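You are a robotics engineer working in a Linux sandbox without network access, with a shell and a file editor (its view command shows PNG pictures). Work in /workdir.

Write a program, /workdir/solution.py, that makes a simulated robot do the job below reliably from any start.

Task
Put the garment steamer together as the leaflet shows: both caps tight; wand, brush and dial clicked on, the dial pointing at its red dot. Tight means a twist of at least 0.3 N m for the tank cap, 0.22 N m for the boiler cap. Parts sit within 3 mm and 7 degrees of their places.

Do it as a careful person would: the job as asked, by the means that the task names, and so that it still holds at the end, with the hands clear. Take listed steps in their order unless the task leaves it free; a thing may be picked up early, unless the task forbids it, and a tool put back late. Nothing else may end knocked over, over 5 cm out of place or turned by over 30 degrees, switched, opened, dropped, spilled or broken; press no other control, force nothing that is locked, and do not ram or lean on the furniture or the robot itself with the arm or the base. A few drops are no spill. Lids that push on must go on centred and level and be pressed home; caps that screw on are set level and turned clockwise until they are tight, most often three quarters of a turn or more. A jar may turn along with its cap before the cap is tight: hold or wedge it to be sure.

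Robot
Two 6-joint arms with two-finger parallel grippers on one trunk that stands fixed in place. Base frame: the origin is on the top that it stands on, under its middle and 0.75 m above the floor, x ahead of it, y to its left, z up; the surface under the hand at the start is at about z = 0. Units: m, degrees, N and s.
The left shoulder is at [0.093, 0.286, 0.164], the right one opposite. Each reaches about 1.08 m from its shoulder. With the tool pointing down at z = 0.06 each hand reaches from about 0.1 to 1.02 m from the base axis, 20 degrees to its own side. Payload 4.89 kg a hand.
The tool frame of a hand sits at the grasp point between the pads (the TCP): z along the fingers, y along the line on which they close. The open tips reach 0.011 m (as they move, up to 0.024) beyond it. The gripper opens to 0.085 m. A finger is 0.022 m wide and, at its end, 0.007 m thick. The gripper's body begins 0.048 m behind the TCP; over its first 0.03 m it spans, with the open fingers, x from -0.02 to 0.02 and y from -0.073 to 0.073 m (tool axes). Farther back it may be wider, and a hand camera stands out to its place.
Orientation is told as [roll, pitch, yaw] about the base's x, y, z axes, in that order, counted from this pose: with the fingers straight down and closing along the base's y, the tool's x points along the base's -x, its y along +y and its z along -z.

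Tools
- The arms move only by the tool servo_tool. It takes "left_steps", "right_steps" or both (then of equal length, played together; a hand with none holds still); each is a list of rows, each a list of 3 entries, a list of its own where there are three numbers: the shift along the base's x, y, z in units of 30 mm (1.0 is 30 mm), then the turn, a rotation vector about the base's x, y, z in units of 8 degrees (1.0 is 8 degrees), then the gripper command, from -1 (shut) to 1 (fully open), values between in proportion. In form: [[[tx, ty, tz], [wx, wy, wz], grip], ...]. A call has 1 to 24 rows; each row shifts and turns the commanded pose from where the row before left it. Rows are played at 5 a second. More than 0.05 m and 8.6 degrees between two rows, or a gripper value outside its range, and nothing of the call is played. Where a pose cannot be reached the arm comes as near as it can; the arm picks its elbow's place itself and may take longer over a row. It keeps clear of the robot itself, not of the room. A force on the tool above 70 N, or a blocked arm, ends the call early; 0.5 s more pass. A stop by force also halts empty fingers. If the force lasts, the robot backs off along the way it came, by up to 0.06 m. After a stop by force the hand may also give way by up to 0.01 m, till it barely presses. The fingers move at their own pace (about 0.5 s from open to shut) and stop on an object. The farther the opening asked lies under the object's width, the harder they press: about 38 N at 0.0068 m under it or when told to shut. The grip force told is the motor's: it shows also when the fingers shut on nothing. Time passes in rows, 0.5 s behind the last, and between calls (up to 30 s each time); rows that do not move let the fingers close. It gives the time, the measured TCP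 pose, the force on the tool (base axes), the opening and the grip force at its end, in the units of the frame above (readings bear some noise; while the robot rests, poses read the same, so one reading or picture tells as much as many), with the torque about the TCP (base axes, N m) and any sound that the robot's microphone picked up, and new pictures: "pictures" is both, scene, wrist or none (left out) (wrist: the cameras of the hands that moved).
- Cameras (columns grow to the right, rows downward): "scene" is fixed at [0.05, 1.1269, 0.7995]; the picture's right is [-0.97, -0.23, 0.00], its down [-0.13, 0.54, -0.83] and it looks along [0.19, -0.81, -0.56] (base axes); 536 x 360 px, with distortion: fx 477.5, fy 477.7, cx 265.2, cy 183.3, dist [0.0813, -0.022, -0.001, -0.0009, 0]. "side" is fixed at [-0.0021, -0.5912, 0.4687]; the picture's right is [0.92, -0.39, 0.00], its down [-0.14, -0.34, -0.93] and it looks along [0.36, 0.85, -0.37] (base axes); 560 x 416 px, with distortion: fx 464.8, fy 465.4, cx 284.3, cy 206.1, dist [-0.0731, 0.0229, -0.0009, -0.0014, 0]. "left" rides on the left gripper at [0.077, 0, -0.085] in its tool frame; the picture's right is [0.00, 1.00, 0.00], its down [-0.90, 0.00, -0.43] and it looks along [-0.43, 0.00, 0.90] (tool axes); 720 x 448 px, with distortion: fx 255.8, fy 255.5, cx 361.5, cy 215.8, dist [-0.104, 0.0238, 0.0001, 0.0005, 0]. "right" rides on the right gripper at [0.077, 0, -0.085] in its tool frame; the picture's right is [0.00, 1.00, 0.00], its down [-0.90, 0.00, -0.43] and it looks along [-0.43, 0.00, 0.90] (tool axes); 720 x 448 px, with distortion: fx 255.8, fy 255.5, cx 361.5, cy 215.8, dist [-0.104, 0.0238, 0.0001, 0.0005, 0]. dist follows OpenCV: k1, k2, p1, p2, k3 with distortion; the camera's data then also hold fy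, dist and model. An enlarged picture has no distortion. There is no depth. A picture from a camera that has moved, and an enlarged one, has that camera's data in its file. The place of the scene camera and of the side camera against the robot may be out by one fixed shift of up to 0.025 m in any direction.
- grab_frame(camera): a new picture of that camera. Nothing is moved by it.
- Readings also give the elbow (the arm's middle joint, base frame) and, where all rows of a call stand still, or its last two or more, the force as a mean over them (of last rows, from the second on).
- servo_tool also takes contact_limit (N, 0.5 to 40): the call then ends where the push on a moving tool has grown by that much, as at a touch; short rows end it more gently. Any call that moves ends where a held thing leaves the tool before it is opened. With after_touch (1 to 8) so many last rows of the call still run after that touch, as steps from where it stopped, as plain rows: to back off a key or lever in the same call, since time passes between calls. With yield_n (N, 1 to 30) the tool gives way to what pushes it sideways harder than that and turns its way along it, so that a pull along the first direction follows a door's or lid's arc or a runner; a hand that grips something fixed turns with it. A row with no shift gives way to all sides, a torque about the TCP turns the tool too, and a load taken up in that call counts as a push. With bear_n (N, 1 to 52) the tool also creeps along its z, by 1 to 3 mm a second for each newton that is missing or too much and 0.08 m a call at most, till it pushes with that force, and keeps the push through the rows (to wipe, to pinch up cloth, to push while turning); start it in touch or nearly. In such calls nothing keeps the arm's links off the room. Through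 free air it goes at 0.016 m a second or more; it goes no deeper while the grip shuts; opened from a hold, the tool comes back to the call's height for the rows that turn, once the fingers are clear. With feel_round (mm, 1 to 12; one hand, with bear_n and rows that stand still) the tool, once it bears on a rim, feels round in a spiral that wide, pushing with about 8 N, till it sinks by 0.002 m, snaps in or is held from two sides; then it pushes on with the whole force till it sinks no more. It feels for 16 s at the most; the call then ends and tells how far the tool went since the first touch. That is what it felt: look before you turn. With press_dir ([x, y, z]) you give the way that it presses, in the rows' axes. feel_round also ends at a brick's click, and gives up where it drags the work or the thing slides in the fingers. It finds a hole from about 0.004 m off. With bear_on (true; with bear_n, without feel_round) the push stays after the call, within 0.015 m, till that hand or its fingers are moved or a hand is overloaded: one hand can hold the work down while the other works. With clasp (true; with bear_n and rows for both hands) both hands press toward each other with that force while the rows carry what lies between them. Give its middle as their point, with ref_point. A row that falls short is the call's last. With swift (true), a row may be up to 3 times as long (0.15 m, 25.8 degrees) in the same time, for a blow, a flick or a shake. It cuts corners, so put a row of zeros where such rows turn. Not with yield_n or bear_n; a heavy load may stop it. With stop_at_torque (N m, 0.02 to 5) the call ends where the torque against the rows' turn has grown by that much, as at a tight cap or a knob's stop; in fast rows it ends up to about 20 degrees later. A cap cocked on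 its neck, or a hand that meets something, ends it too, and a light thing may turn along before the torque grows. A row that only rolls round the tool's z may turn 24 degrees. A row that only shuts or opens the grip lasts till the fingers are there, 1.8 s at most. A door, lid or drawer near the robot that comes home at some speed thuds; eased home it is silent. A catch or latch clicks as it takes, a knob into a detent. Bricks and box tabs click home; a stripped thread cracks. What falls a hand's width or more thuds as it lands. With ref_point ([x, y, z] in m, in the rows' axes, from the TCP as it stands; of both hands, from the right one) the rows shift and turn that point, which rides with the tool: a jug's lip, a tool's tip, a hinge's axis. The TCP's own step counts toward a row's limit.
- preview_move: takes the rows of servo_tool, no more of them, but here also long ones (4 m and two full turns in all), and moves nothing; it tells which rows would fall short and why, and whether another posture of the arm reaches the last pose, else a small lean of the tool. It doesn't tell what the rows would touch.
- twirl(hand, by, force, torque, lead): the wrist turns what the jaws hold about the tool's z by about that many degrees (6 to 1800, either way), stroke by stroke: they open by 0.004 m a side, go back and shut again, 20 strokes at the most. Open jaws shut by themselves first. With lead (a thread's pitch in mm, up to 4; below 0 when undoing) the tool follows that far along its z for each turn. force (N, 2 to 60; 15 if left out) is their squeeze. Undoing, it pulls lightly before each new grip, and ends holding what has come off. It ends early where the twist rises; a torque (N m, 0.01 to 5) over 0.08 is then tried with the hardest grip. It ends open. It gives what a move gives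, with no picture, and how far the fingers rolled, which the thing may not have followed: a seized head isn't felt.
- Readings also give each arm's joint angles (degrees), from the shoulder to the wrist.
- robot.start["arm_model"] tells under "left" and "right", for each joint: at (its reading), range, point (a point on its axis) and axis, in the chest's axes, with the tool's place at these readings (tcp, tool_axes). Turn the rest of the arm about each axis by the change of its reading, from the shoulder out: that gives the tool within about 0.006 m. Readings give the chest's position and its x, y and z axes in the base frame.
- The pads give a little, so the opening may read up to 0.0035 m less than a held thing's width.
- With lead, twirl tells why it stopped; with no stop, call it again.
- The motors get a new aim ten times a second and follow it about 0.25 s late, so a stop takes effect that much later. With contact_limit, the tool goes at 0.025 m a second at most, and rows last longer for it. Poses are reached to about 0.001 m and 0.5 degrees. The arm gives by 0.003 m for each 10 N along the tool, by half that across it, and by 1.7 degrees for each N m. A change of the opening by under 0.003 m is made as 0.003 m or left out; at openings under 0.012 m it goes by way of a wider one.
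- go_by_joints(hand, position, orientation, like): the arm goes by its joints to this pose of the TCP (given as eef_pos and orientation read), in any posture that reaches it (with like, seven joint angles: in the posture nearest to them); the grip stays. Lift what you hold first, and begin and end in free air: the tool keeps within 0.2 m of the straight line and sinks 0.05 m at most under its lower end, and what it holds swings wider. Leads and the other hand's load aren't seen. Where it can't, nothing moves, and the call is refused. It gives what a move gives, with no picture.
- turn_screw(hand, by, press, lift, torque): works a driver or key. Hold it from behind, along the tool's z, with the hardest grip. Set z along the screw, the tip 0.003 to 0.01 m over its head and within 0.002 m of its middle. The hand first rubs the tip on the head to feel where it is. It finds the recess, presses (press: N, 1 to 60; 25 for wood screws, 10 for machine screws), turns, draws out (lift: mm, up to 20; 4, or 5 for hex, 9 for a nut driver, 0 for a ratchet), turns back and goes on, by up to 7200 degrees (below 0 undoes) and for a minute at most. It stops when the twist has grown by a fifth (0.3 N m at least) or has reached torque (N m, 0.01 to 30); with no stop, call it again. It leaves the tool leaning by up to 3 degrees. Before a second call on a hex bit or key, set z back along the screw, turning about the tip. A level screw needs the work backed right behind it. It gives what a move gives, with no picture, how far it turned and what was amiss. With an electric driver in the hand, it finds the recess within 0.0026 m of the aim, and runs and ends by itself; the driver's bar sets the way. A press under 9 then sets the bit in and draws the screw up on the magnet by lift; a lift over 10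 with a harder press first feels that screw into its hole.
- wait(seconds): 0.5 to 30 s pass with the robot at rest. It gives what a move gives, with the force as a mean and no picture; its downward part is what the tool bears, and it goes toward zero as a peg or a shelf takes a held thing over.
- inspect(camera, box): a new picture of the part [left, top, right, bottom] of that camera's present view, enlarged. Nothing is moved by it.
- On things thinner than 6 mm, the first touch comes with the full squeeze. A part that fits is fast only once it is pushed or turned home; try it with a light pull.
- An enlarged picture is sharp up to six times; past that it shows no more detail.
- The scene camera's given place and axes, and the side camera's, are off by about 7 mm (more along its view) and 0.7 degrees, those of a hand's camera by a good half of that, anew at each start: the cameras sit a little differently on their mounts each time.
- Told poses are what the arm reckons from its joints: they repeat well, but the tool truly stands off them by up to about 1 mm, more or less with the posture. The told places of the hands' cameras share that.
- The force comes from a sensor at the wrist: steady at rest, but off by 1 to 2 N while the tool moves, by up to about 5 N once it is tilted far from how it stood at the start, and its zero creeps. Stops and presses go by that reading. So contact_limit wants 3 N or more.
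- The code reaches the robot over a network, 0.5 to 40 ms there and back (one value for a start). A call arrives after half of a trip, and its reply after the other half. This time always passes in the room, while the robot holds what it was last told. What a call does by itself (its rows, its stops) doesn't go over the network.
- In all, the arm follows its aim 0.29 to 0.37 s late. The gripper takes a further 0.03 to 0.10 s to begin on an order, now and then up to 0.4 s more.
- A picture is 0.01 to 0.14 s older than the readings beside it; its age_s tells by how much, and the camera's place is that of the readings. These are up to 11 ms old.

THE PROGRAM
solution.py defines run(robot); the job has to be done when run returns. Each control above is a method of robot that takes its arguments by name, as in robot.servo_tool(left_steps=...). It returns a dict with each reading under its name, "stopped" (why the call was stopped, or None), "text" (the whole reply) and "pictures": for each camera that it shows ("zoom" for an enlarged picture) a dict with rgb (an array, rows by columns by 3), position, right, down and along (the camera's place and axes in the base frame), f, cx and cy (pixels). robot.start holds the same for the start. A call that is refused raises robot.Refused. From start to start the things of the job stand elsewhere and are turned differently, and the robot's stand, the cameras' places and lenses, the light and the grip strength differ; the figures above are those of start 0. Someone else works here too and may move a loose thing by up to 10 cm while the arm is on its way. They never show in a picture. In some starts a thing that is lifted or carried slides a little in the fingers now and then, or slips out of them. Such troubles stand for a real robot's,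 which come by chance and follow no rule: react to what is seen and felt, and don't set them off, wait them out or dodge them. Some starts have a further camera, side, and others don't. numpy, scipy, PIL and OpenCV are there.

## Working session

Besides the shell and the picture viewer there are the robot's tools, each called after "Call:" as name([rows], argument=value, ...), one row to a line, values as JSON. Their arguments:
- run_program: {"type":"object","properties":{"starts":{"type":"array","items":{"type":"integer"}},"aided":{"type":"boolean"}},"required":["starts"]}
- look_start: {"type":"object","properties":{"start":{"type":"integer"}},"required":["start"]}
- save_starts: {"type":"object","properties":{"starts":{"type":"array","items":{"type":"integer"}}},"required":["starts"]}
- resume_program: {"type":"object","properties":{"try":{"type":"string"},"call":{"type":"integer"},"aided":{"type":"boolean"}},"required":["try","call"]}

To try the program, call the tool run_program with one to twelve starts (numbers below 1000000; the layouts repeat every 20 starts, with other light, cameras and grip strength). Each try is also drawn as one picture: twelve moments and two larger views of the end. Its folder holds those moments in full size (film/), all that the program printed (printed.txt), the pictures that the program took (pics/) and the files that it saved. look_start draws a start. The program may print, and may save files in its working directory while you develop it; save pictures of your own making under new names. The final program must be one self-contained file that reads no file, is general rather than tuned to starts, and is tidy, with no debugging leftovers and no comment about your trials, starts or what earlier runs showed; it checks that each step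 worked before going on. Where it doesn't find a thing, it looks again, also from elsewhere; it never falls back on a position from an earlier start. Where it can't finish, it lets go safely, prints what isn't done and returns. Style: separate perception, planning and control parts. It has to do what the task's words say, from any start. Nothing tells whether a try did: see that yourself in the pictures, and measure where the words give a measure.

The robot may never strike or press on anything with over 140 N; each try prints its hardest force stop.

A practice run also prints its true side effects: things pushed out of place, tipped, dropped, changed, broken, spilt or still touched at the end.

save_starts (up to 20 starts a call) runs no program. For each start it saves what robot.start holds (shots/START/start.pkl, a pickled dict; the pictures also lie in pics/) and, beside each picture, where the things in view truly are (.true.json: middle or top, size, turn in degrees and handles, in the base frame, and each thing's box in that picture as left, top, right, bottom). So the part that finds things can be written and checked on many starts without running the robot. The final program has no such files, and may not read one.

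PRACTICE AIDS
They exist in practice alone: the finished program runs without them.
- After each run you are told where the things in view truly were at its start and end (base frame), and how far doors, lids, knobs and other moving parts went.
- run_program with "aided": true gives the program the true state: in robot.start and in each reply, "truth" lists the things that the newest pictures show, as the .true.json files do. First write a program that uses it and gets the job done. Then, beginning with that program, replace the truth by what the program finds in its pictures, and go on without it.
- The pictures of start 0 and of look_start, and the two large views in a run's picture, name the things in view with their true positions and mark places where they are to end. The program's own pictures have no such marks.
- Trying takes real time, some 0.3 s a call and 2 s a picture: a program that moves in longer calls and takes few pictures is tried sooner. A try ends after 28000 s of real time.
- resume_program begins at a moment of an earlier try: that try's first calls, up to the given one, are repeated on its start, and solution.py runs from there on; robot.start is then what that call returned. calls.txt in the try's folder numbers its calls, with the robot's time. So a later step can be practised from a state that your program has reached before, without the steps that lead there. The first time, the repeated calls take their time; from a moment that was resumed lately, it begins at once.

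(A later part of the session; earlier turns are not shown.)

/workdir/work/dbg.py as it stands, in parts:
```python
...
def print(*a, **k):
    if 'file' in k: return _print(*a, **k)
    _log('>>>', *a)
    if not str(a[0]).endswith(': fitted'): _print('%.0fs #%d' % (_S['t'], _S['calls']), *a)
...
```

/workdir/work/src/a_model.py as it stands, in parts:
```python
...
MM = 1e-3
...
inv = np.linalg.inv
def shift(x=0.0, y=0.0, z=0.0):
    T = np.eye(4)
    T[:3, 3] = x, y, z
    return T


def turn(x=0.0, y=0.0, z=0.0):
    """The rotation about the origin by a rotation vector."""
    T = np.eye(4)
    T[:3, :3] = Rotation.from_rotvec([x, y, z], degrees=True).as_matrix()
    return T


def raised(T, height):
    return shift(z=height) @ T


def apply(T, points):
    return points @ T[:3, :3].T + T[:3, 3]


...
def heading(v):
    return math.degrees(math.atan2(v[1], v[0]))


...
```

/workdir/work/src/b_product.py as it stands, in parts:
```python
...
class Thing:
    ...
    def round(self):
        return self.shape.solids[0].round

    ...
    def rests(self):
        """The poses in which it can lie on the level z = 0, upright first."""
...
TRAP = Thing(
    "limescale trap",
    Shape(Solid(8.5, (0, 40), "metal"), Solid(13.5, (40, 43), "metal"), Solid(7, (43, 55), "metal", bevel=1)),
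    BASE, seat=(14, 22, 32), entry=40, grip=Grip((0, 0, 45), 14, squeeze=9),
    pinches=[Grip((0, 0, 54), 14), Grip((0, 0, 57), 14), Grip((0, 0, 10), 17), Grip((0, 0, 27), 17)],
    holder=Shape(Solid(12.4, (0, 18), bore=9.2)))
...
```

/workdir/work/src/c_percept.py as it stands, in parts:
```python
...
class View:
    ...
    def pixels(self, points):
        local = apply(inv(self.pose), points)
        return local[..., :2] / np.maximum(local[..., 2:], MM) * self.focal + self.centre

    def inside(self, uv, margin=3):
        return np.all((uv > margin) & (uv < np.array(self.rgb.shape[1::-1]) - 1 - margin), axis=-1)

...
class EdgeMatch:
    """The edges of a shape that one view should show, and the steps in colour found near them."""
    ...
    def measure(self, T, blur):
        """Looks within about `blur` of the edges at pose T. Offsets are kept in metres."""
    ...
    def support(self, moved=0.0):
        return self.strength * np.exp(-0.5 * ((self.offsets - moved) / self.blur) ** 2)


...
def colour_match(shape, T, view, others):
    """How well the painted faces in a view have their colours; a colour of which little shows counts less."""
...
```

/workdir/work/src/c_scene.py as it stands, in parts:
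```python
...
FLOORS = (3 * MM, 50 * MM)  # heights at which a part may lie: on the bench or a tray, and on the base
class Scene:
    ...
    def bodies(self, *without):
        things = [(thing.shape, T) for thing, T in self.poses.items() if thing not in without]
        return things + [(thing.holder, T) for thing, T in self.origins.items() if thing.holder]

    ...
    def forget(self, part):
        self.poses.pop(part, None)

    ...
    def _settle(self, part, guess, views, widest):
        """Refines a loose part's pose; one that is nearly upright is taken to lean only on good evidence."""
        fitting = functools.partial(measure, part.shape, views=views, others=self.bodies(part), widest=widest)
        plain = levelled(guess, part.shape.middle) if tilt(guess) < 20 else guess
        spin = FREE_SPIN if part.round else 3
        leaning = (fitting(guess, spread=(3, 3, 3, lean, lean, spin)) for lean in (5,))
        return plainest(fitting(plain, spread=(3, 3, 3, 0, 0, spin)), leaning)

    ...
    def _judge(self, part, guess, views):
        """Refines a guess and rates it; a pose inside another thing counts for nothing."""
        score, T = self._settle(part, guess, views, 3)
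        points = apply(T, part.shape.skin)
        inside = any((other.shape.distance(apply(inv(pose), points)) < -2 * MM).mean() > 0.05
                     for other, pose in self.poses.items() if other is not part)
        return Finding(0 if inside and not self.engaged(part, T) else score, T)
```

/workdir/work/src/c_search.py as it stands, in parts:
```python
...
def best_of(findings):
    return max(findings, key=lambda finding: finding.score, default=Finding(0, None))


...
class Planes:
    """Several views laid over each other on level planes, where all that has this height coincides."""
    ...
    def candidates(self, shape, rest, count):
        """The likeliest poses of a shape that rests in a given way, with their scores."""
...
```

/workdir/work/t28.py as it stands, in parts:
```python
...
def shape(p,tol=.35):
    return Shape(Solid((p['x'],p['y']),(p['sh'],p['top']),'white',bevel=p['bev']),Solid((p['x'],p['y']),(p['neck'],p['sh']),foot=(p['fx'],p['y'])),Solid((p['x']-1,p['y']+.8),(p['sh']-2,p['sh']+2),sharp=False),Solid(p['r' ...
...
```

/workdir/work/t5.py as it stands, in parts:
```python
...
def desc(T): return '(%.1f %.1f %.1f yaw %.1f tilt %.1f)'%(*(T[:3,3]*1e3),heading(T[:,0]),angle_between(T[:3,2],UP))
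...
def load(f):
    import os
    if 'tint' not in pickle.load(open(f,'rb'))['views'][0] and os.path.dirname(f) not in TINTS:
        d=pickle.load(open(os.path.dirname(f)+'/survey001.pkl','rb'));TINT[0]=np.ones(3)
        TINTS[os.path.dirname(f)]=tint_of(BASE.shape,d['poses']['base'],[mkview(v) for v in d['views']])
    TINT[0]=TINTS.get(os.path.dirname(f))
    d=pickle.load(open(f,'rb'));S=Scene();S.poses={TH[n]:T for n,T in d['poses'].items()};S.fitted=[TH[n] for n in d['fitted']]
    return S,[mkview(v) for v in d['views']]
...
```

```bash
cd /workdir/runs; for s in 102 103 111; do echo == $s; grep -E "survey|found lime|confirm lime|hold|>>>" 056_start$s/log.txt | cut -c1-170 | sed -n 5,22p; ls 056_start$s/survey* | tr '\n' ' '; done; cat ../work/t40.py | head -30
```

```text
== 102
  78.1 #41 >>> DROPPED limescale trap (236.4 127.4 76.8 yaw -13.5 tilt 0.1)
  78.1 #41 >>> limescale trap: it is not properly in the fingers
  96.0 #56 survey 4 missing: []
  96.0 #56   found limescale trap (340.0 -107.4 10.4 yaw 89.5 tilt 83.0) 0.52
  96.0 #56 hold limescale trap (340.0 -107.4 10.4 yaw 89.5 tilt 83.0) lean 29 rest None depth 8 1s
 131.1 #59 confirm limescale trap True (339.1 -105.0 9.5 yaw 90.1 tilt 83.0) [0.45] o5  
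 131.1 #59 hold limescale trap (339.1 -105.0 9.5 yaw 90.1 tilt 83.0) lean 29 rest None depth 8 1s
 135.3 #63 confirm limescale trap True (338.7 -105.4 7.8 yaw 91.1 tilt 83.0) [0.41, 0.34] o6  
 142.6 #69 >>> limescale trap: it is not properly in the fingers
 159.7 #83 survey 7 missing: []
 159.7 #83   found limescale trap (339.8 -107.4 9.5 yaw 89.5 tilt 83.0) 0.52
 159.7 #83 hold limescale trap (339.8 -107.4 9.5 yaw 89.5 tilt 83.0) lean 29 rest None depth 8 1s
 194.8 #86 confirm limescale trap True (339.6 -104.9 9.3 yaw 90.2 tilt 83.0) [0.48] o8  
 194.8 #86 hold limescale trap (339.6 -104.9 9.3 yaw 90.2 tilt 83.0) lean 29 rest None depth 8 1s
 199.1 #90 confirm limescale trap True (339.4 -105.7 5.6 yaw 90.6 tilt 83.0) [0.43, 0.38] o9  
 208.1 #96 >>> limescale trap: it is not properly in the fingers
 226.0 #111 survey 10 missing: []
 226.0 #111   found limescale trap (340.0 -107.1 10.9 yaw 89.5 tilt 83.0) 0.48
056_start102/survey001.pkl 056_start102/survey004.pkl 056_start102/survey007.pkl 056_start102/survey010.pkl 056_start102/survey013.pkl 056_start102/survey016.pkl == 103
  78.4 #41 >>> DROPPED limescale trap (190.7 230.4 87.5 yaw -3.1 tilt 0.3)
  78.4 #41 >>> limescale trap: it is not properly in the fingers
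  95.3 #55 survey 4 missing: ['limescale trap']
 145.1 #68 survey 5 missing: ['limescale trap']
 145.1 #68 >>> limescale trap: the limescale trap is nowhere to be seen
 189.3 #82 survey 6 missing: ['limescale trap']
 239.1 #95 survey 7 missing: ['limescale trap']
 239.1 #95 >>> limescale trap: the limescale trap is nowhere to be seen
 283.4 #109 survey 8 missing: ['limescale trap']
 333.1 #122 survey 9 missing: ['limescale trap']
 333.1 #122 >>> limescale trap: the limescale trap is nowhere to be seen
 377.2 #136 survey 10 missing: ['limescale trap']
 426.9 #149 survey 11 missing: ['limescale trap']
 426.9 #149 >>> limescale trap: the limescale trap is nowhere to be seen
 471.2 #163 survey 12 missing: []
 471.2 #163   found limescale trap (241.5 308.9 47.4 yaw -100.9 tilt 153.4) 0.44
 471.2 #163 hold limescale trap (241.5 308.9 47.4 yaw -100.9 tilt 153.4) None 36s
 505.7 #166 confirm limescale trap False (241.5 308.9 47.4 yaw -100.9 tilt 153.4) [0.2] o13  
056_start103/survey001.pkl 056_start103/survey004.pkl 056_start103/survey005.pkl 056_start103/survey006.pkl 056_start103/survey007.pkl 056_start103/survey008.pkl 056_start103/survey009.pkl 056_start103/survey010.pkl 056_start103/survey011.pkl 056_start103/survey012.pkl 056_start103/survey014.pkl 056_start103/survey016.pkl 056_start103/survey017.pkl == 111
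  76.3 #41 >>> DROPPED limescale trap (214.7 165.0 87.2 yaw -1.3 tilt 0.0)
  76.3 #41 >>> limescale trap: it is not properly in the fingers
  94.3 #56 survey 4 missing: []
  94.3 #56   found limescale trap (442.8 -329.3 34.1 yaw 100.6 tilt 120.0) 0.4
  94.3 #56 hold limescale trap (442.8 -329.3 34.1 yaw 100.6 tilt 120.0) lean 21 rest 83 depth 18 3s
 128.8 #59 confirm limescale trap False (442.8 -329.3 34.1 yaw 100.6 tilt 120.0) [0.19] o5  
 142.7 #72 survey 6 missing: ['limescale trap']
 192.6 #85 survey 7 missing: ['limescale trap']
 192.6 #85 >>> limescale trap: the limescale trap is nowhere to be seen
 236.9 #99 survey 8 missing: ['limescale trap']
 286.8 #112 survey 9 missing: ['limescale trap']
 286.8 #112 >>> limescale trap: the limescale trap is nowhere to be seen
 331.1 #126 survey 10 missing: ['limescale trap']
 380.9 #139 survey 11 missing: ['limescale trap']
 380.9 #139 >>> limescale trap: the limescale trap is nowhere to be seen
 425.4 #153 survey 12 missing: ['limescale trap']
 475.3 #166 survey 13 missing: ['limescale trap']
 475.3 #166 >>> limescale trap: the limescale trap is nowhere to be seen
056_start111/survey001.pkl 056_start111/survey004.pkl 056_start111/survey006.pkl 056_start111/survey007.pkl 056_start111/survey008.pkl 056_start111/survey009.pkl 056_start111/survey010.pkl 056_start111/survey011.pkl 056_start111/survey012.pkl 056_start111/survey013.pkl 056_start111/survey014.pkl import sys;sys.argv=['x']
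from t34 import *
for run,n in (('049_start141',17),('049_start134',20)):
    S,V,P,W=case(run,RING,n);T=S.poses[RING];g=RING.grip
    print(run,desc(T),T[:3,2].round(2))
    for frame in g.frames()[::2]:
        h=Hold(RING,g,inv(frame@DOWN@shift(z=-tip_reach(g.held_gap))));tool=h.tool_at(T)
        pts=apply(tool,gripper(g.open_gap).skin);cam=apply(tool,CAMERA_BODY.skin)
        print('  slant %.2f roll %4.0f'%(tool[2,1],W.roll(tool)),'fingers %.1f cam %.1f joints %.1f'%(P._room(pts,RING)*1e3,P._room(cam,RING)*1e3,(P._room(W.joints(tool),None)-W.RADIUS)*1e3),'x %.0f'%(W.joints(tool)[:,0].min()*1e3),P._reachable(tool),'merit %.1f'%P._merit(h,T,0))
    h=P.hold(RING,shift(.3,0,.2)@DOWN);print('lean %.0f depth %.1f'%(180-tilt(h.tool_at(T)),h.depth*1e3),'tips past centre %.1f'%((tip_reach(.042)-apply(h.pose,RING.shape.middle)[2])*1e3),'slant %.2f'%h.tool_at(T)[2,1])
```

```bash
cd /workdir/work; cat > t43.py <<'E'
from t5 import *
def crops(f,p,r=0.05,size=230):
    S,V=load(f);out=[]
    for v in V:
        uv=v.pixels(np.array([p]))[0]
        if not v.inside(uv[None],0)[0]: continue
        k=r*v.focal[0]/apply(inv(v.pose),np.array(p))[2]
        M=np.array([[size/2/k,0,size/2-uv[0]*size/2/k],[0,size/2/k,size/2-uv[1]*size/2/k]])
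        out.append(cv2.warpAffine(v.rgb[:,:,::-1],M,(size,size),flags=cv2.INTER_CUBIC))
    return out
def sheet(rows,n=6,size=230):
    cv2.imwrite('/tmp/m.png',np.concatenate([np.concatenate((r+[np.zeros((size,size,3),np.uint8)]*n)[:n],1) for r in rows]))
if __name__=='__main__':
    sheet([crops('../runs/056_start102/survey004.pkl',(.129,.08,.012)),crops('../runs/056_start103/survey005.pkl',(.225,.215,.012)),crops('../runs/056_start111/survey007.pkl',(.222,.122,.012)),crops('../runs/056_start107/'+sorted(f for f in __import__('os').listdir('../runs/056_start107') if f.startswith('survey'))[2],(.233,.127,.015))])
E
python3 t43.py
```

```text
(no output)
```

View /tmp/m.png

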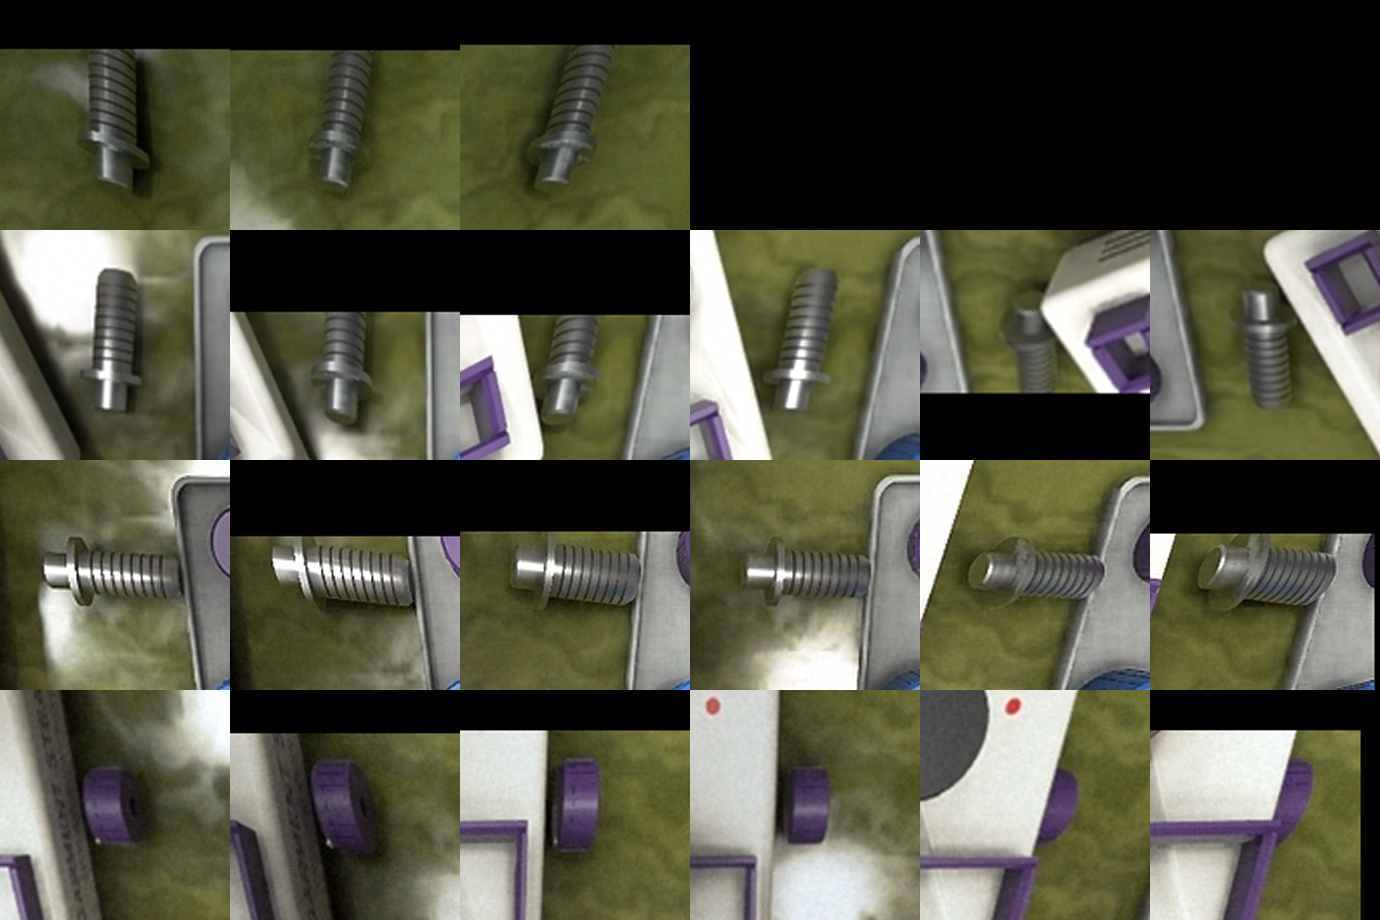

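```bash
cd /workdir/work; cat > t44.py <<'E'
from t5 import *
def truth(S,V,part,p):
    best=[]
    for rest in part.rests[1:] or part.rests:
        r=shift(*-apply(rest,part.shape.middle)[:2])@rest
        for yaw in range(0,360,15):
            T=shift(p[0],p[1],p[2] if len(p)>2 else 0)@turn(z=yaw)@r
            best.append(S._settle(part,T,V,4))
    return best_of(best)
if __name__=='__main__':
  for f,part,p in (('056_start102/survey004',TRAP,(.129,.08)),('056_start103/survey004',TRAP,(.225,.215)),('056_start103/survey005',TRAP,(.225,.215)),('056_start111/survey004',TRAP,(.222,.122))):
    S,V=load('../runs/%s.pkl'%f);S.forget(part);sc,T=truth(S,V,part,p);print(f,'true %.2f'%sc,desc(T),'judge %.2f'%S._judge(part,T,V).score)
    for v in V:
        m=EdgeMatch(v,part.shape,T,S.bodies(part))
        if len(m.points)>8: m.measure(T,.35*MM);print('   n',len(m.points),'support %.2f colour %.2f'%(m.support().max(1).mean(),colour_match(part.shape,T,v,S.bodies(part))))
    P=Planes(V,1.5)
    for rest in [raised(r,FLOORS[0]) for r in part.rests[2:]]:
        c=P.candidates(part.shape,rest,200);d=[np.linalg.norm(apply(g,part.shape.middle)[:2]-apply(T,part.shape.middle)[:2]) for _,g in c]
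        print('  top',['%.3f'%s for s,_ in c[:6]],'true rank',[(i,'%.3f'%c[i][0],round(heading(c[i][1][:,2])),round(heading(T[:,2]))) for i in range(len(c)) if d[i]<.01])
E
time python3 t44.py
```

```text
056_start102/survey004 true 0.56 (100.9 83.6 8.1 yaw 170.4 tilt 83.0) judge 0.56
   n 121 support 0.63 colour 0.58
   n 137 support 0.51 colour 0.61
   n 141 support 0.57 colour 0.60
  top ['0.373', '0.373', '0.354', '0.321', '0.316', '0.315'] true rank []
  top ['0.384', '0.366', '0.338', '0.326', '0.325', '0.325'] true rank []
056_start103/survey004 true 0.55 (197.0 217.4 8.3 yaw 173.3 tilt 83.0) judge 0.55
   n 129 support 0.58 colour 1.00
   n 128 support 0.55 colour 0.84
   n 115 support 0.53 colour 0.77
   n 129 support 0.53 colour 0.79
  top ['0.404', '0.322', '0.322', '0.314', '0.313', '0.310'] true rank [(17, '0.275', -6, -7)]
  top ['0.416', '0.330', '0.329', '0.318', '0.317', '0.316'] true rank [(27, '0.267', -6, -7)]
056_start103/survey005 true 0.53 (197.0 217.5 8.5 yaw 173.3 tilt 83.0) judge 0.53
   n 129 support 0.58 colour 1.00
   n 128 support 0.56 colour 0.86
   n 117 support 0.51 colour 0.76
   n 129 support 0.54 colour 0.81
   n 102 support 0.43 colour 0.75
   n 147 support 0.47 colour 0.75
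   n 122 support 0.63 colour 0.93
   n 157 support 0.48 colour 0.76
  top ['0.352', '0.309', '0.282', '0.275', '0.275', '0.269'] true rank [(14, '0.251', -6, -7)]
  top ['0.363', '0.310', '0.283', '0.283', '0.278', '0.273'] true rank [(32, '0.231', -6, -7)]
056_start111/survey004 true 0.62 (222.9 149.3 8.5 yaw -93.1 tilt 83.0) judge 0.61
   n 141 support 0.68 colour 0.93
   n 132 support 0.68 colour 0.83
   n 124 support 0.58 colour 0.81
   n 133 support 0.57 colour 0.86
   n 153 support 0.59 colour 0.77
   n 128 support 0.60 colour 0.75
  top ['0.454', '0.428', '0.370', '0.341', '0.340', '0.337'] true rank [(60, '0.246', -96, -93)]
  top ['0.457', '0.447', '0.371', '0.359', '0.347', '0.343'] true rank [(83, '0.232', -96, -93)]
real	2m37.776s
user	2m38.223s
sys	0m0.298s
```

```bash
cd /workdir; ls; ls work; cat work/build.sh; wc -l work/src/*; ls runs | tail -20
```

```text
pics
runs
shots
solution.py
start0
work
a.txt
b.txt
basefit.pk
bdrop.sh
build.sh
cal0.py
clean.py
crowd.py
dbg.py
dims.py
dims2.py
drop.py
e1.py
e10.py
e11.py
e12.py
e13.py
e13_head.py
e2.py
e3.py
e4.py
e5.py
e6.py
e7.py
e8.py
e9.py
exp_head.py
geo.py
hang.py
inject.py
lay.py
lg.sh
lib0.py
lib1.py
m.png
m0.npy
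m2.png
margins.py
mk151.py
mkstate.py
mock.py
mont.py
old_clean.py
rect.py
src
src_v1
src_v2
src_v3
src_v4
src_v5
src_v6
src_v7
src_v8
src_v9
sub.py
t1.py
t10.py
t11.py
t12.py
t13.py
t14.py
t15.py
t16.py
t17.py
t18.py
t19.py
t2.py
t20.py
t21.py
t22.py
t23.py
t24.py
t25.py
t26.py
t27.py
t28.py
t29.py
t3.py
t30.py
t31.py
t32.py
t33.py
t34.py
t35.py
t36.py
t37.py
t38.py
t39.py
t4.py
t40.py
t41.py
t42.py
t43.py
t44.py
t5.py
t6.py
t7.py
t8.py
t9.py
#!/bin/bash
cd /workdir/work/src
cat a_model.py b_product.py c_percept.py c_search.py c_scene.py d_plan.py e_control.py f_job.py > ../clean.py
if [ "$1" = clean ]; then cp ../clean.py /workdir/solution.py; else cat ../clean.py ../dbg.py > /workdir/solution.py; fi
cd /workdir; python3 -m py_compile solution.py && wc -l work/clean.py; rm -rf __pycache__
  204 work/src/a_model.py
  259 work/src/b_product.py
  198 work/src/c_percept.py
  204 work/src/c_scene.py
  141 work/src/c_search.py
  300 work/src/d_plan.py
  115 work/src/e_control.py
  373 work/src/f_job.py
 1794 total
051_start147
051_start148
051_start149
051_start150
051_start151
051_start152
051_start153
051_start154
053_start151
054_start144
054_start151
055_start138
056_start101
056_start102
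056_start103
056_start104
056_start105
056_start106
056_start107
056_start111
```

```bash
cd /workdir/work/src; cat a_model.py b_product.py
```

```text
"""Puts the garment steamer together in the order of its leaflet.

The right arm does the work and sees with its hand camera; the left arm is swung out of the way.
Sections: geometry, the product, perception, planning, control, the job.
Lengths are in metres and angles in degrees; the sizes of parts are written in millimetres.
"""
import collections
import contextlib
import copy
import dataclasses
import functools
import itertools
import math

import cv2
import numpy as np
from scipy.ndimage import gaussian_filter, maximum_filter
from scipy.spatial.transform import Rotation

# ------------------------------------------------------------------------------------------------
# Geometry
# ------------------------------------------------------------------------------------------------

MM = 1e-3
UP = np.array([0.0, 0.0, 1.0])
inv = np.linalg.inv


def shift(x=0.0, y=0.0, z=0.0):
    T = np.eye(4)
    T[:3, 3] = x, y, z
    return T


def turn(x=0.0, y=0.0, z=0.0):
    """The rotation about the origin by a rotation vector."""
    T = np.eye(4)
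    T[:3, :3] = Rotation.from_rotvec([x, y, z], degrees=True).as_matrix()
    return T


def raised(T, height):
    return shift(z=height) @ T


def apply(T, points):
    return points @ T[:3, :3].T + T[:3, 3]


def unit(v):
    return v / np.maximum(np.linalg.norm(v, axis=-1, keepdims=True), 1e-12)


def heading(v):
    return math.degrees(math.atan2(v[1], v[0]))


def wrap(angle):
    return (angle + 180) % 360 - 180


def angle_between(a, b):
    return math.degrees(math.acos(np.clip(unit(a) @ unit(b), -1, 1)))


def tilt(T):
    """How far a frame's z leans from straight up."""
    return angle_between(T[:3, 2], UP)


def levelled(T, pivot):
    """The pose set upright about a point of its own frame."""
    return shift(*apply(T, pivot)) @ turn(z=heading(T[:, 0])) @ shift(*-pivot)


def rotation_vector(T):
    return Rotation.from_matrix(T[:3, :3]).as_rotvec(degrees=True)


class Solid:
    """An upright block: round if `half` is a radius, rectangular if it is two half sizes.

    `foot` is its half size at the bottom if it tapers, `bore` that of a hole from the top, and
    `hollow` the half size and depth of one from below. `bevel` and `lead` are the chamfers of the top's
    outer and inner edge. A block that is not `sharp` hides and obstructs, but has no edges to measure.
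    """

    def __init__(self, half, z, colour=None, at=(0, 0), foot=None, bore=None, hollow=None, bevel=0.0, lead=0.0,
                 sharp=True):
        self.half = np.atleast_1d(half) * MM
        self.foot = self.half if foot is None else np.atleast_1d(foot) * MM
        self.bore = None if bore is None else np.atleast_1d(bore) * MM
        self.hollow = None if hollow is None else (np.atleast_1d(hollow[0]) * MM, hollow[1] * MM)
        self.round = len(self.half) == 1
        self.low, self.high = z[0] * MM, z[1] * MM
        self.at = np.array(at) * MM
        self.bevel, self.lead = bevel * MM, lead * MM
        self.colour, self.sharp = colour, sharp

    def moved(self, offset):
        solid = copy.copy(self)
        solid.at, solid.low, solid.high = self.at + offset[:2], self.low + offset[2], self.high + offset[2]
        return solid

    def _half_at(self, z):
        if self.foot is self.half:
            return self.half
        share = np.clip((np.asarray(z) - self.low) / (self.high - self.low), 0, 1)
        return self.foot + share[..., None] * (self.half - self.foot)

    def _beyond(self, xy, half):
        if self.round:
            return np.hypot(xy[..., 0], xy[..., 1]) - half[..., 0]
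        return np.maximum(np.abs(xy[..., 0]) - half[..., 0], np.abs(xy[..., 1]) - half[..., 1])

    def distance(self, points):
        """How far the points lie outside the block at least; negative inside."""
        xy, z = points[..., :2] - self.at, points[..., 2]
        wall = self._beyond(xy, self._half_at(z)) + np.clip(z - self.high + self.bevel, 0, self.bevel)
        outside = np.maximum(wall, np.maximum(self.low - z, z - self.high))
        if self.bore is not None:
            chamfer = np.clip(z - self.high + self.lead, 0, self.lead)
            outside = np.maximum(outside, chamfer - self._beyond(xy, self.bore))
        if self.hollow:
            outside = np.maximum(outside, np.minimum(-self._beyond(xy, self.hollow[0]), self.low + self.hollow[1] - z))
        return outside

    def _loop(self, half, z, spacing, extent=1.0):
        """Points and tangents along a level outline; `extent` under 1 leaves out the corners."""
        if self.round:
            count = int(np.clip(2 * np.pi * half[0] / spacing, 12, 72))
            a = np.arange(count) * 2 * np.pi / count
            xy, along = half * np.c_[np.cos(a), np.sin(a)], np.c_[-np.sin(a), np.cos(a)]
        else:
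            sx, sy = (np.linspace(-extent, extent, int(np.clip(2 * h / spacing + 1.5, 3, 20))) for h in half)
            xy = half * np.concatenate([np.c_[sx, 0 * sx + side] for side in (-1, 1)]
                                       + [np.c_[0 * sy + side, sy] for side in (-1, 1)])
            along = np.repeat(np.eye(2), [2 * len(sx), 2 * len(sy)], axis=0)
        return np.c_[self.at + xy, np.full(len(xy), z)], np.c_[along, np.zeros(len(xy))]

    def edges(self, eye, spacing):
        """Points and tangents of the creases, and of the outline as seen from `eye`."""
        loops = [(self.half, self.high - self.bevel)]
        if self.high > self.low:
            loops.append((self.foot, self.low))
        if self.bevel:
            loops.append((self.half - self.bevel, self.high))
        if self.bore is not None:
            loops += [(self.bore, self.high - self.lead), (self.bore, self.low)]
        if self.lead:
            loops.append((self.bore + self.lead, self.high))
        if self.hollow:
            loops += [(self.hollow[0], self.low), (self.hollow[0], self.low + self.hollow[1])]
        lines = [self._loop(half, z, spacing, 0.85) for half, z in loops]
        if self.round:
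            towards = eye[:2] - self.at
            middle = math.atan2(towards[1], towards[0])
            aside = math.acos(min(1.0, self.half[0] / max(np.hypot(*towards), 1e-6)))
            corners = [(math.cos(middle + s * aside), math.sin(middle + s * aside)) for s in (-1, 1)]
        else:
            corners = itertools.product((-1, 1), repeat=2)
        share = np.linspace(0.12, 0.88, min(int((self.high - self.low) / spacing), 16))[:, None]
        for corner in corners:
            bottom = np.r_[self.at + self.foot * corner, self.low]
            top = np.r_[self.at + self.half * corner, self.high]
            lines.append((bottom + share * (top - bottom), np.tile(unit(top - bottom), (len(share), 1))))
        return lines

    def skin(self, spacing):
        """Points spread over the walls and both ends."""
        heights = np.linspace(self.low, self.high - self.bevel, int((self.high - self.low) / spacing) + 2)
        loops = [(self._half_at(z), z) for z in heights]
        for half, z in ((self.foot, self.low), (self.half, self.high)):
            core = np.zeros_like(half) if self.bore is None else self.bore + self.lead
            count = max(int((half - core).min() / spacing), 1)
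            loops += [(core + (half - core) * (k + 0.5) / count, z) for k in range(count)]
        return np.concatenate([self._loop(half, z, spacing)[0] for half, z in loops])


class Shape:
    """Blocks that form one rigid body, whose real edges lie within `tolerance` of theirs."""

    def __init__(self, *solids, spacing=4 * MM, tolerance=0.35 * MM):
        self.solids, self.tolerance = solids, tolerance
        skins = [solid.skin(spacing) for solid in solids]
        self.skin = np.concatenate(skins)
        self.under_skin = np.concatenate([skin + 0.07 * (skin.mean(0) - skin) for skin in skins])
        self.paint = np.concatenate([[solid.colour or ""] * len(s) for solid, s in zip(solids, skins)])
        self.low, self.high = self.skin.min(0), self.skin.max(0)
        self.middle = (self.low + self.high) / 2

    def box(self, T, margin):
        """The corners of a box round the body at pose T."""
        return apply(T, np.array(list(itertools.product(*zip(self.low - margin, self.high + margin)))))

    def lowest(self, T):
        return apply(T, self.skin)[:, 2].min()

    def distance(self, points):
        return np.min([solid.distance(points) for solid in self.solids], axis=0)

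    def edges(self, eye, spacing=2 * MM):
        lines = [line for solid in self.solids if solid.sharp for line in solid.edges(eye, spacing)]
        return np.concatenate([p for p, _ in lines]), np.concatenate([t for _, t in lines])


# ------------------------------------------------------------------------------------------------
# The product and the hand
# ------------------------------------------------------------------------------------------------

# Middle hue, half width of the hue and least saturation of each colour.
HUES = {"purple": (282, 38, 0.18), "blue": (218, 12, 0.45), "sky": (205, 12, 0.3),
        "green": (135, 25, 0.3), "red": (10, 14, 0.5)}
SATURATION, BRIGHTNESS = 1, 2
ALL_ROUND = range(0, 360, 15)


@dataclasses.dataclass
class Marks:
    """Spots that tell a thing's front from the `turns` at which it otherwise looks the same.

    They are lower in one channel than the places `beside` them, face along `normal`, and are looked for
    within `slack` of their places.
    """
    spots: list
    beside: list
    normal: tuple
    channel: int
    turns: tuple = (0, 180)
    slack: int = 1


@dataclasses.dataclass
class Grip:
    """A way to hold a part: the fingertips' middle, the width between them, and the hand's turns.

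    The fingers close across the part's axis, or along it if `endwise`. They come down `play` wider than it is.
    """
    tips: tuple
    width: float
    turns: tuple = ALL_ROUND
    squeeze: float = 12
    soft: bool = False
    endwise: bool = False
    play: float = 11

    @property
    def open_gap(self):
        return (self.width + self.play) * MM

    @property
    def held_gap(self):
        return (self.width - self.squeeze * self.soft) * MM

    def frames(self):
        """Frames at the tips in the part's frame, whose y is the line on which the fingers close."""
        return [shift(*np.array(self.tips) * MM) @ turn(z=angle) @ turn(x=90 * self.endwise) for angle in self.turns]


@dataclasses.dataclass(eq=False)
class Thing:
    """A part, and how it goes onto its host.

    It ends at `seat` in the host's frame. It first meets the host `entry` above that, and rests
    `loose` above it until it is clicked on or screwed to `twist` (N m) on a thread of `pitch`.
    It is fitted by its `grip`, from above; by its `pinches` it is turned over if it has fallen,
    and by its `end_pinches` it is taken out if its middle is hemmed in.
    It begins in a `holder` if it has one, and is `reversible` if it goes on either way up.
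    """
    name: str
    shape: Shape
    host: "Thing" = None
    seat: tuple = (0, 0, 0)
    entry: float = 0
    loose: float = 0
    grip: Grip = None
    pinches: tuple = ()
    end_pinches: tuple = ()
    marks: Marks = None
    holder: Shape = None
    reversible: bool = False
    clicks: bool = False
    twist: float = 0
    pitch: float = 0

    @property
    def round(self):
        return self.shape.solids[0].round

    @property
    def on_host(self):
        return shift(*np.array(self.seat) * MM)

    @property
    def on_base(self):
        return self.host.on_base @ self.on_host if self.host else np.eye(4)

    @property
    def spins(self):
        """The turns about its seat with which it may be put on."""
        return [turn(z=angle) for angle in ([0] if self.marks else range(0, 360, 10))]

    def rests(self):
        """The poses in which it can lie on the level z = 0, upright first."""
        def settled(T):
            return raised(T, -self.shape.lowest(T))

        def on_side(angle):
            leans = [settled(turn(y=90 + lean) @ turn(z=angle)) for lean in range(-18, 19)]
            return min(leans, key=lambda T: apply(T, self.shape.middle)[2])

        if self.reversible:
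            return [np.eye(4)]
        return [np.eye(4), settled(turn(y=180)), *map(on_side, range(0, 360, 180 if self.round else 90))]


def dot(radius, angle, colour=None):
    a = math.radians(angle)
    return Solid(radius, (50.15, 50.15), colour, at=(45 + 20.5 * math.cos(a), -30 + 20.5 * math.sin(a)))


BASE = Thing("base", Shape(
    Solid((100, 55), (0, 50), "white", sharp=False),
    Solid((32.8, 46.8), (50, 64), "purple", at=(-60, 0), bore=(28.8, 42.8), lead=2),
    Solid((14.35, 12.35), (50, 68), "purple", at=(74, 22), bore=(9.4, 7.4), lead=2),
    Solid(15, (50, 72), at=(14, 22), bore=9.7, lead=1.2, bevel=0.4),
    Solid(3, (50, 60), at=(45, -30), bevel=1),
    dot(2.7, 180), dot(0.95, 135), dot(1.4, 90), dot(1.9, 45)))

TRAP = Thing(
    "limescale trap",
    Shape(Solid(8.5, (0, 40), "metal"), Solid(13.5, (40, 43), "metal"), Solid(7, (43, 55), "metal", bevel=1)),
    BASE, seat=(14, 22, 32), entry=40, grip=Grip((0, 0, 45), 14, squeeze=9),
    pinches=[Grip((0, 0, 54), 14), Grip((0, 0, 57), 14), Grip((0, 0, 10), 17), Grip((0, 0, 27), 17)],
    holder=Shape(Solid(12.4, (0, 18), bore=9.2)))

RING = Thing(
    "seal ring", Shape(Solid(21, (0, 8), "red", bore=15.8)),
    BASE, seat=(14, 22, 50), entry=37, grip=Grip((0, 0, 1.5), 42, squeeze=17, soft=True),
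    pinches=[Grip((0, 0, 4), 42, squeeze=17, soft=True)], reversible=True)

BOILER_CAP = Thing(
    "boiler cap", Shape(Solid(21, (0, 35), "black", hollow=(17.5, 32), bevel=1.6)),
    BASE, seat=(14, 22, 58), entry=29, loose=6, grip=Grip((0, 0, 15), 42), pinches=[Grip((0, 0, 17.5), 42)],
    twist=0.22, pitch=2)

DIAL = Thing(
    "dial",
    Shape(Solid(15, (0, 16), "purple", hollow=(3.3, 10), bevel=1.3), Solid((7, 1.4), (16.6, 16.6), at=(-7.5, 0))),
    BASE, seat=(45, -30, 51), entry=9, loose=1, grip=Grip((0, 0, 6), 30), pinches=[Grip((0, 0, 8), 30)], clicks=True,
    marks=Marks([(-x, 0, 16) for x in range(3, 13)], [(0, 4, 0), (0, -4, 0)], (0, 0, 1), SATURATION,
                turns=range(0, 360, 4)))

TANK = Thing(
    "water tank",
    Shape(Solid((28, 42), (0, 70), "sky"), Solid(18, (70, 82), "sky", bore=13.2, lead=1, bevel=0.4),
          tolerance=0.7 * MM),
    BASE, seat=(-60, 0, 50), entry=14, grip=Grip((0, 0, 50), 56, turns=(90, 270)),
    pinches=[Grip((0, 0, 41), 56, turns=(90, 270)),
             *(Grip((0, y, 35), 70, turns=(90, 270), endwise=True) for y in (-33, 33))],
    end_pinches=[Grip((0, y, 55), 56, turns=(90, 270)) for y in (-28, 28)],
    marks=Marks([(x, -42, z) for x in range(-6, 7) for z in (27.8, 41, 54.3)], [(0, 0, 4), (0, 0, -4)],
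                (0, -1, 0), SATURATION, slack=2))

FILTER = Thing(
    "filter", Shape(Solid(12, (0, 55)), Solid(16.5, (55, 58), "green"), Solid(7, (58, 70), "green", bevel=1)),
    TANK, seat=(0, 0, 27), entry=55, grip=Grip((0, 0, 60), 14, squeeze=9),
    pinches=[Grip((0, 0, 69), 14), Grip((0, 0, 72), 14), Grip((0, 0, 14), 24), Grip((0, 0, 42), 24)],
    holder=Shape(Solid(16, (0, 19), bore=12.7)))

TANK_CAP = Thing(
    "tank cap", Shape(Solid(23, (0, 31), "blue", hollow=(19.5, 28), bevel=1.5)),
    TANK, seat=(0, 0, 71), entry=26, loose=6, grip=Grip((0, 0, 11), 46), pinches=[Grip((0, 0, 15.5), 46)],
    twist=0.3, pitch=3)

WAND = Thing(
    "wand",
    Shape(Solid((40, 15.8), (99, 133.3), "white"), Solid((40, 15.8), (77, 99), foot=(13.5, 15.8)),
          Solid((39, 16.6), (97, 101), sharp=False),  # covers the seam between these two, which are flush
          Solid(14, (19, 77), "purple"), Solid((9, 7), (0, 19), sharp=False), tolerance=0.7 * MM),
    BASE, seat=(74, 22, 50), entry=18, loose=1.4, grip=Grip((0, 0, 110), 32, turns=(0, 180)), clicks=True,
    pinches=[*(Grip((0, 0, z), 28) for z in (40, 50, 62)), Grip((0, 0, 108), 32, turns=(0, 180))],
    marks=Marks([(x, -16.5, 107.5) for x in range(-25, 26, 10)] + [(x, -16.5, 95.5) for x in (-10, 0, 10)],
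                [(5, 0, 0), (-5, 0, 0)], (0, -1, 0), BRIGHTNESS, slack=3),
    holder=Shape(Solid((14, 12), (0, 17), bore=(9.6, 7.6))))

BRUSH = Thing(
    "brush",
    Shape(Solid((43.4, 19.5), (0, 17.3), "purple", hollow=((40.5, 16.5), 13)),
          Solid((39, 4.6), (2, 14), "black", at=(0, -24), sharp=False)),
    WAND, seat=(0, 0, 121), entry=14, loose=1, grip=Grip((0, -4.5, 6), 48, turns=(0, 180)), clicks=True,
    pinches=[Grip((0, -4.5, 8.6), 48, turns=(0, 180)),
             *(Grip((x, 0, 8.6), 17.3, turns=(0, 180), endwise=True) for x in (-34, 34))],
    end_pinches=[Grip((x, -4.5, 8.6), 48, turns=(0, 180)) for x in (-32, 32)],
    marks=Marks([(x, -25, 13) for x in range(-34, 35, 2)], [(0, 20, 5)], (0, 0, 1), BRIGHTNESS))

STEPS = (TRAP, RING, BOILER_CAP, DIAL, TANK, FILTER, TANK_CAP, WAND, BRUSH)


@functools.lru_cache(None)
def assembly(count):
    """The shape of the base with the first parts fitted to it."""
    solids = [solid.moved(thing.on_base[:3, 3]) for thing in (BASE, *STEPS[:count]) for solid in thing.shape.solids]
    return Shape(*solids, tolerance=(0.7 if count else 0.35) * MM)


FULL_GAP = 85 * MM
DOWN = np.diag([-1.0, 1.0, -1.0, 1.0])  # the tool with its fingers straight down
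CAMERA_AT = np.array([77, 0, -85]) * MM
CAMERA_BODY = Shape(Solid((30, 22), (-130, -76), at=(80, 0)), spacing=8 * MM)


def tip_reach(gap):
    """How far the fingertips stand beyond the TCP; their links swing on an arc."""
    return math.sqrt(0.0575 ** 2 - (gap / 2 - 0.0055) ** 2) - 0.033


@functools.lru_cache(None)
def gripper_shape(gap_mm):
    half, tip = gap_mm / 2, tip_reach(gap_mm * MM) / MM
    finger = [(11.3, 0, 7.6, tip - 38, tip), (12, 7, 14, tip - 38, tip - 8), (14, 7, 24, tip - 45, tip - 24),
              (20, 2, 32, -95, tip - 38)]
    blocks = [Solid((x, (outer - inner) / 2), (back, front), at=(0, side * (half + (inner + outer) / 2)))
              for x, inner, outer, back, front in finger for side in (-1, 1)]
    return Shape(*blocks, Solid((20, 25), (-80, -48)), Solid(42, (-200, -78)), spacing=6 * MM)


def gripper(gap):
    """The gripper's shape in the tool frame at an opening."""
    return gripper_shape(round(gap / MM))


@dataclasses.dataclass
class Hold:
    """A part as it sits in the fingers: `pose` is in the tool frame.

    If it is not to be fitted from this hold, `rest` is the pose in which it is to be put down.
    """
    part: Thing
    grip: Grip
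    pose: np.ndarray
    rest: np.ndarray = None

    @property
    def rights(self):
        """Whether the part is left upright."""
        return self.rest is None or tilt(self.rest) < 1

    @property
    def depth(self):
        """How far the fingertips reach past the part's near end."""
        skin = apply(self.pose, self.part.shape.skin)
        return tip_reach(self.grip.held_gap) - skin[np.abs(skin[:, 0]) < 14 * MM, 2].min()

    def tool_at(self, T):
        """The tool's pose when the part is at T."""
        return T @ inv(self.pose)

    def give_up(self):
        """Notes that the part is to be put down rather than fitted."""
        if self.rest is None:
            self.rest = np.eye(4)
```

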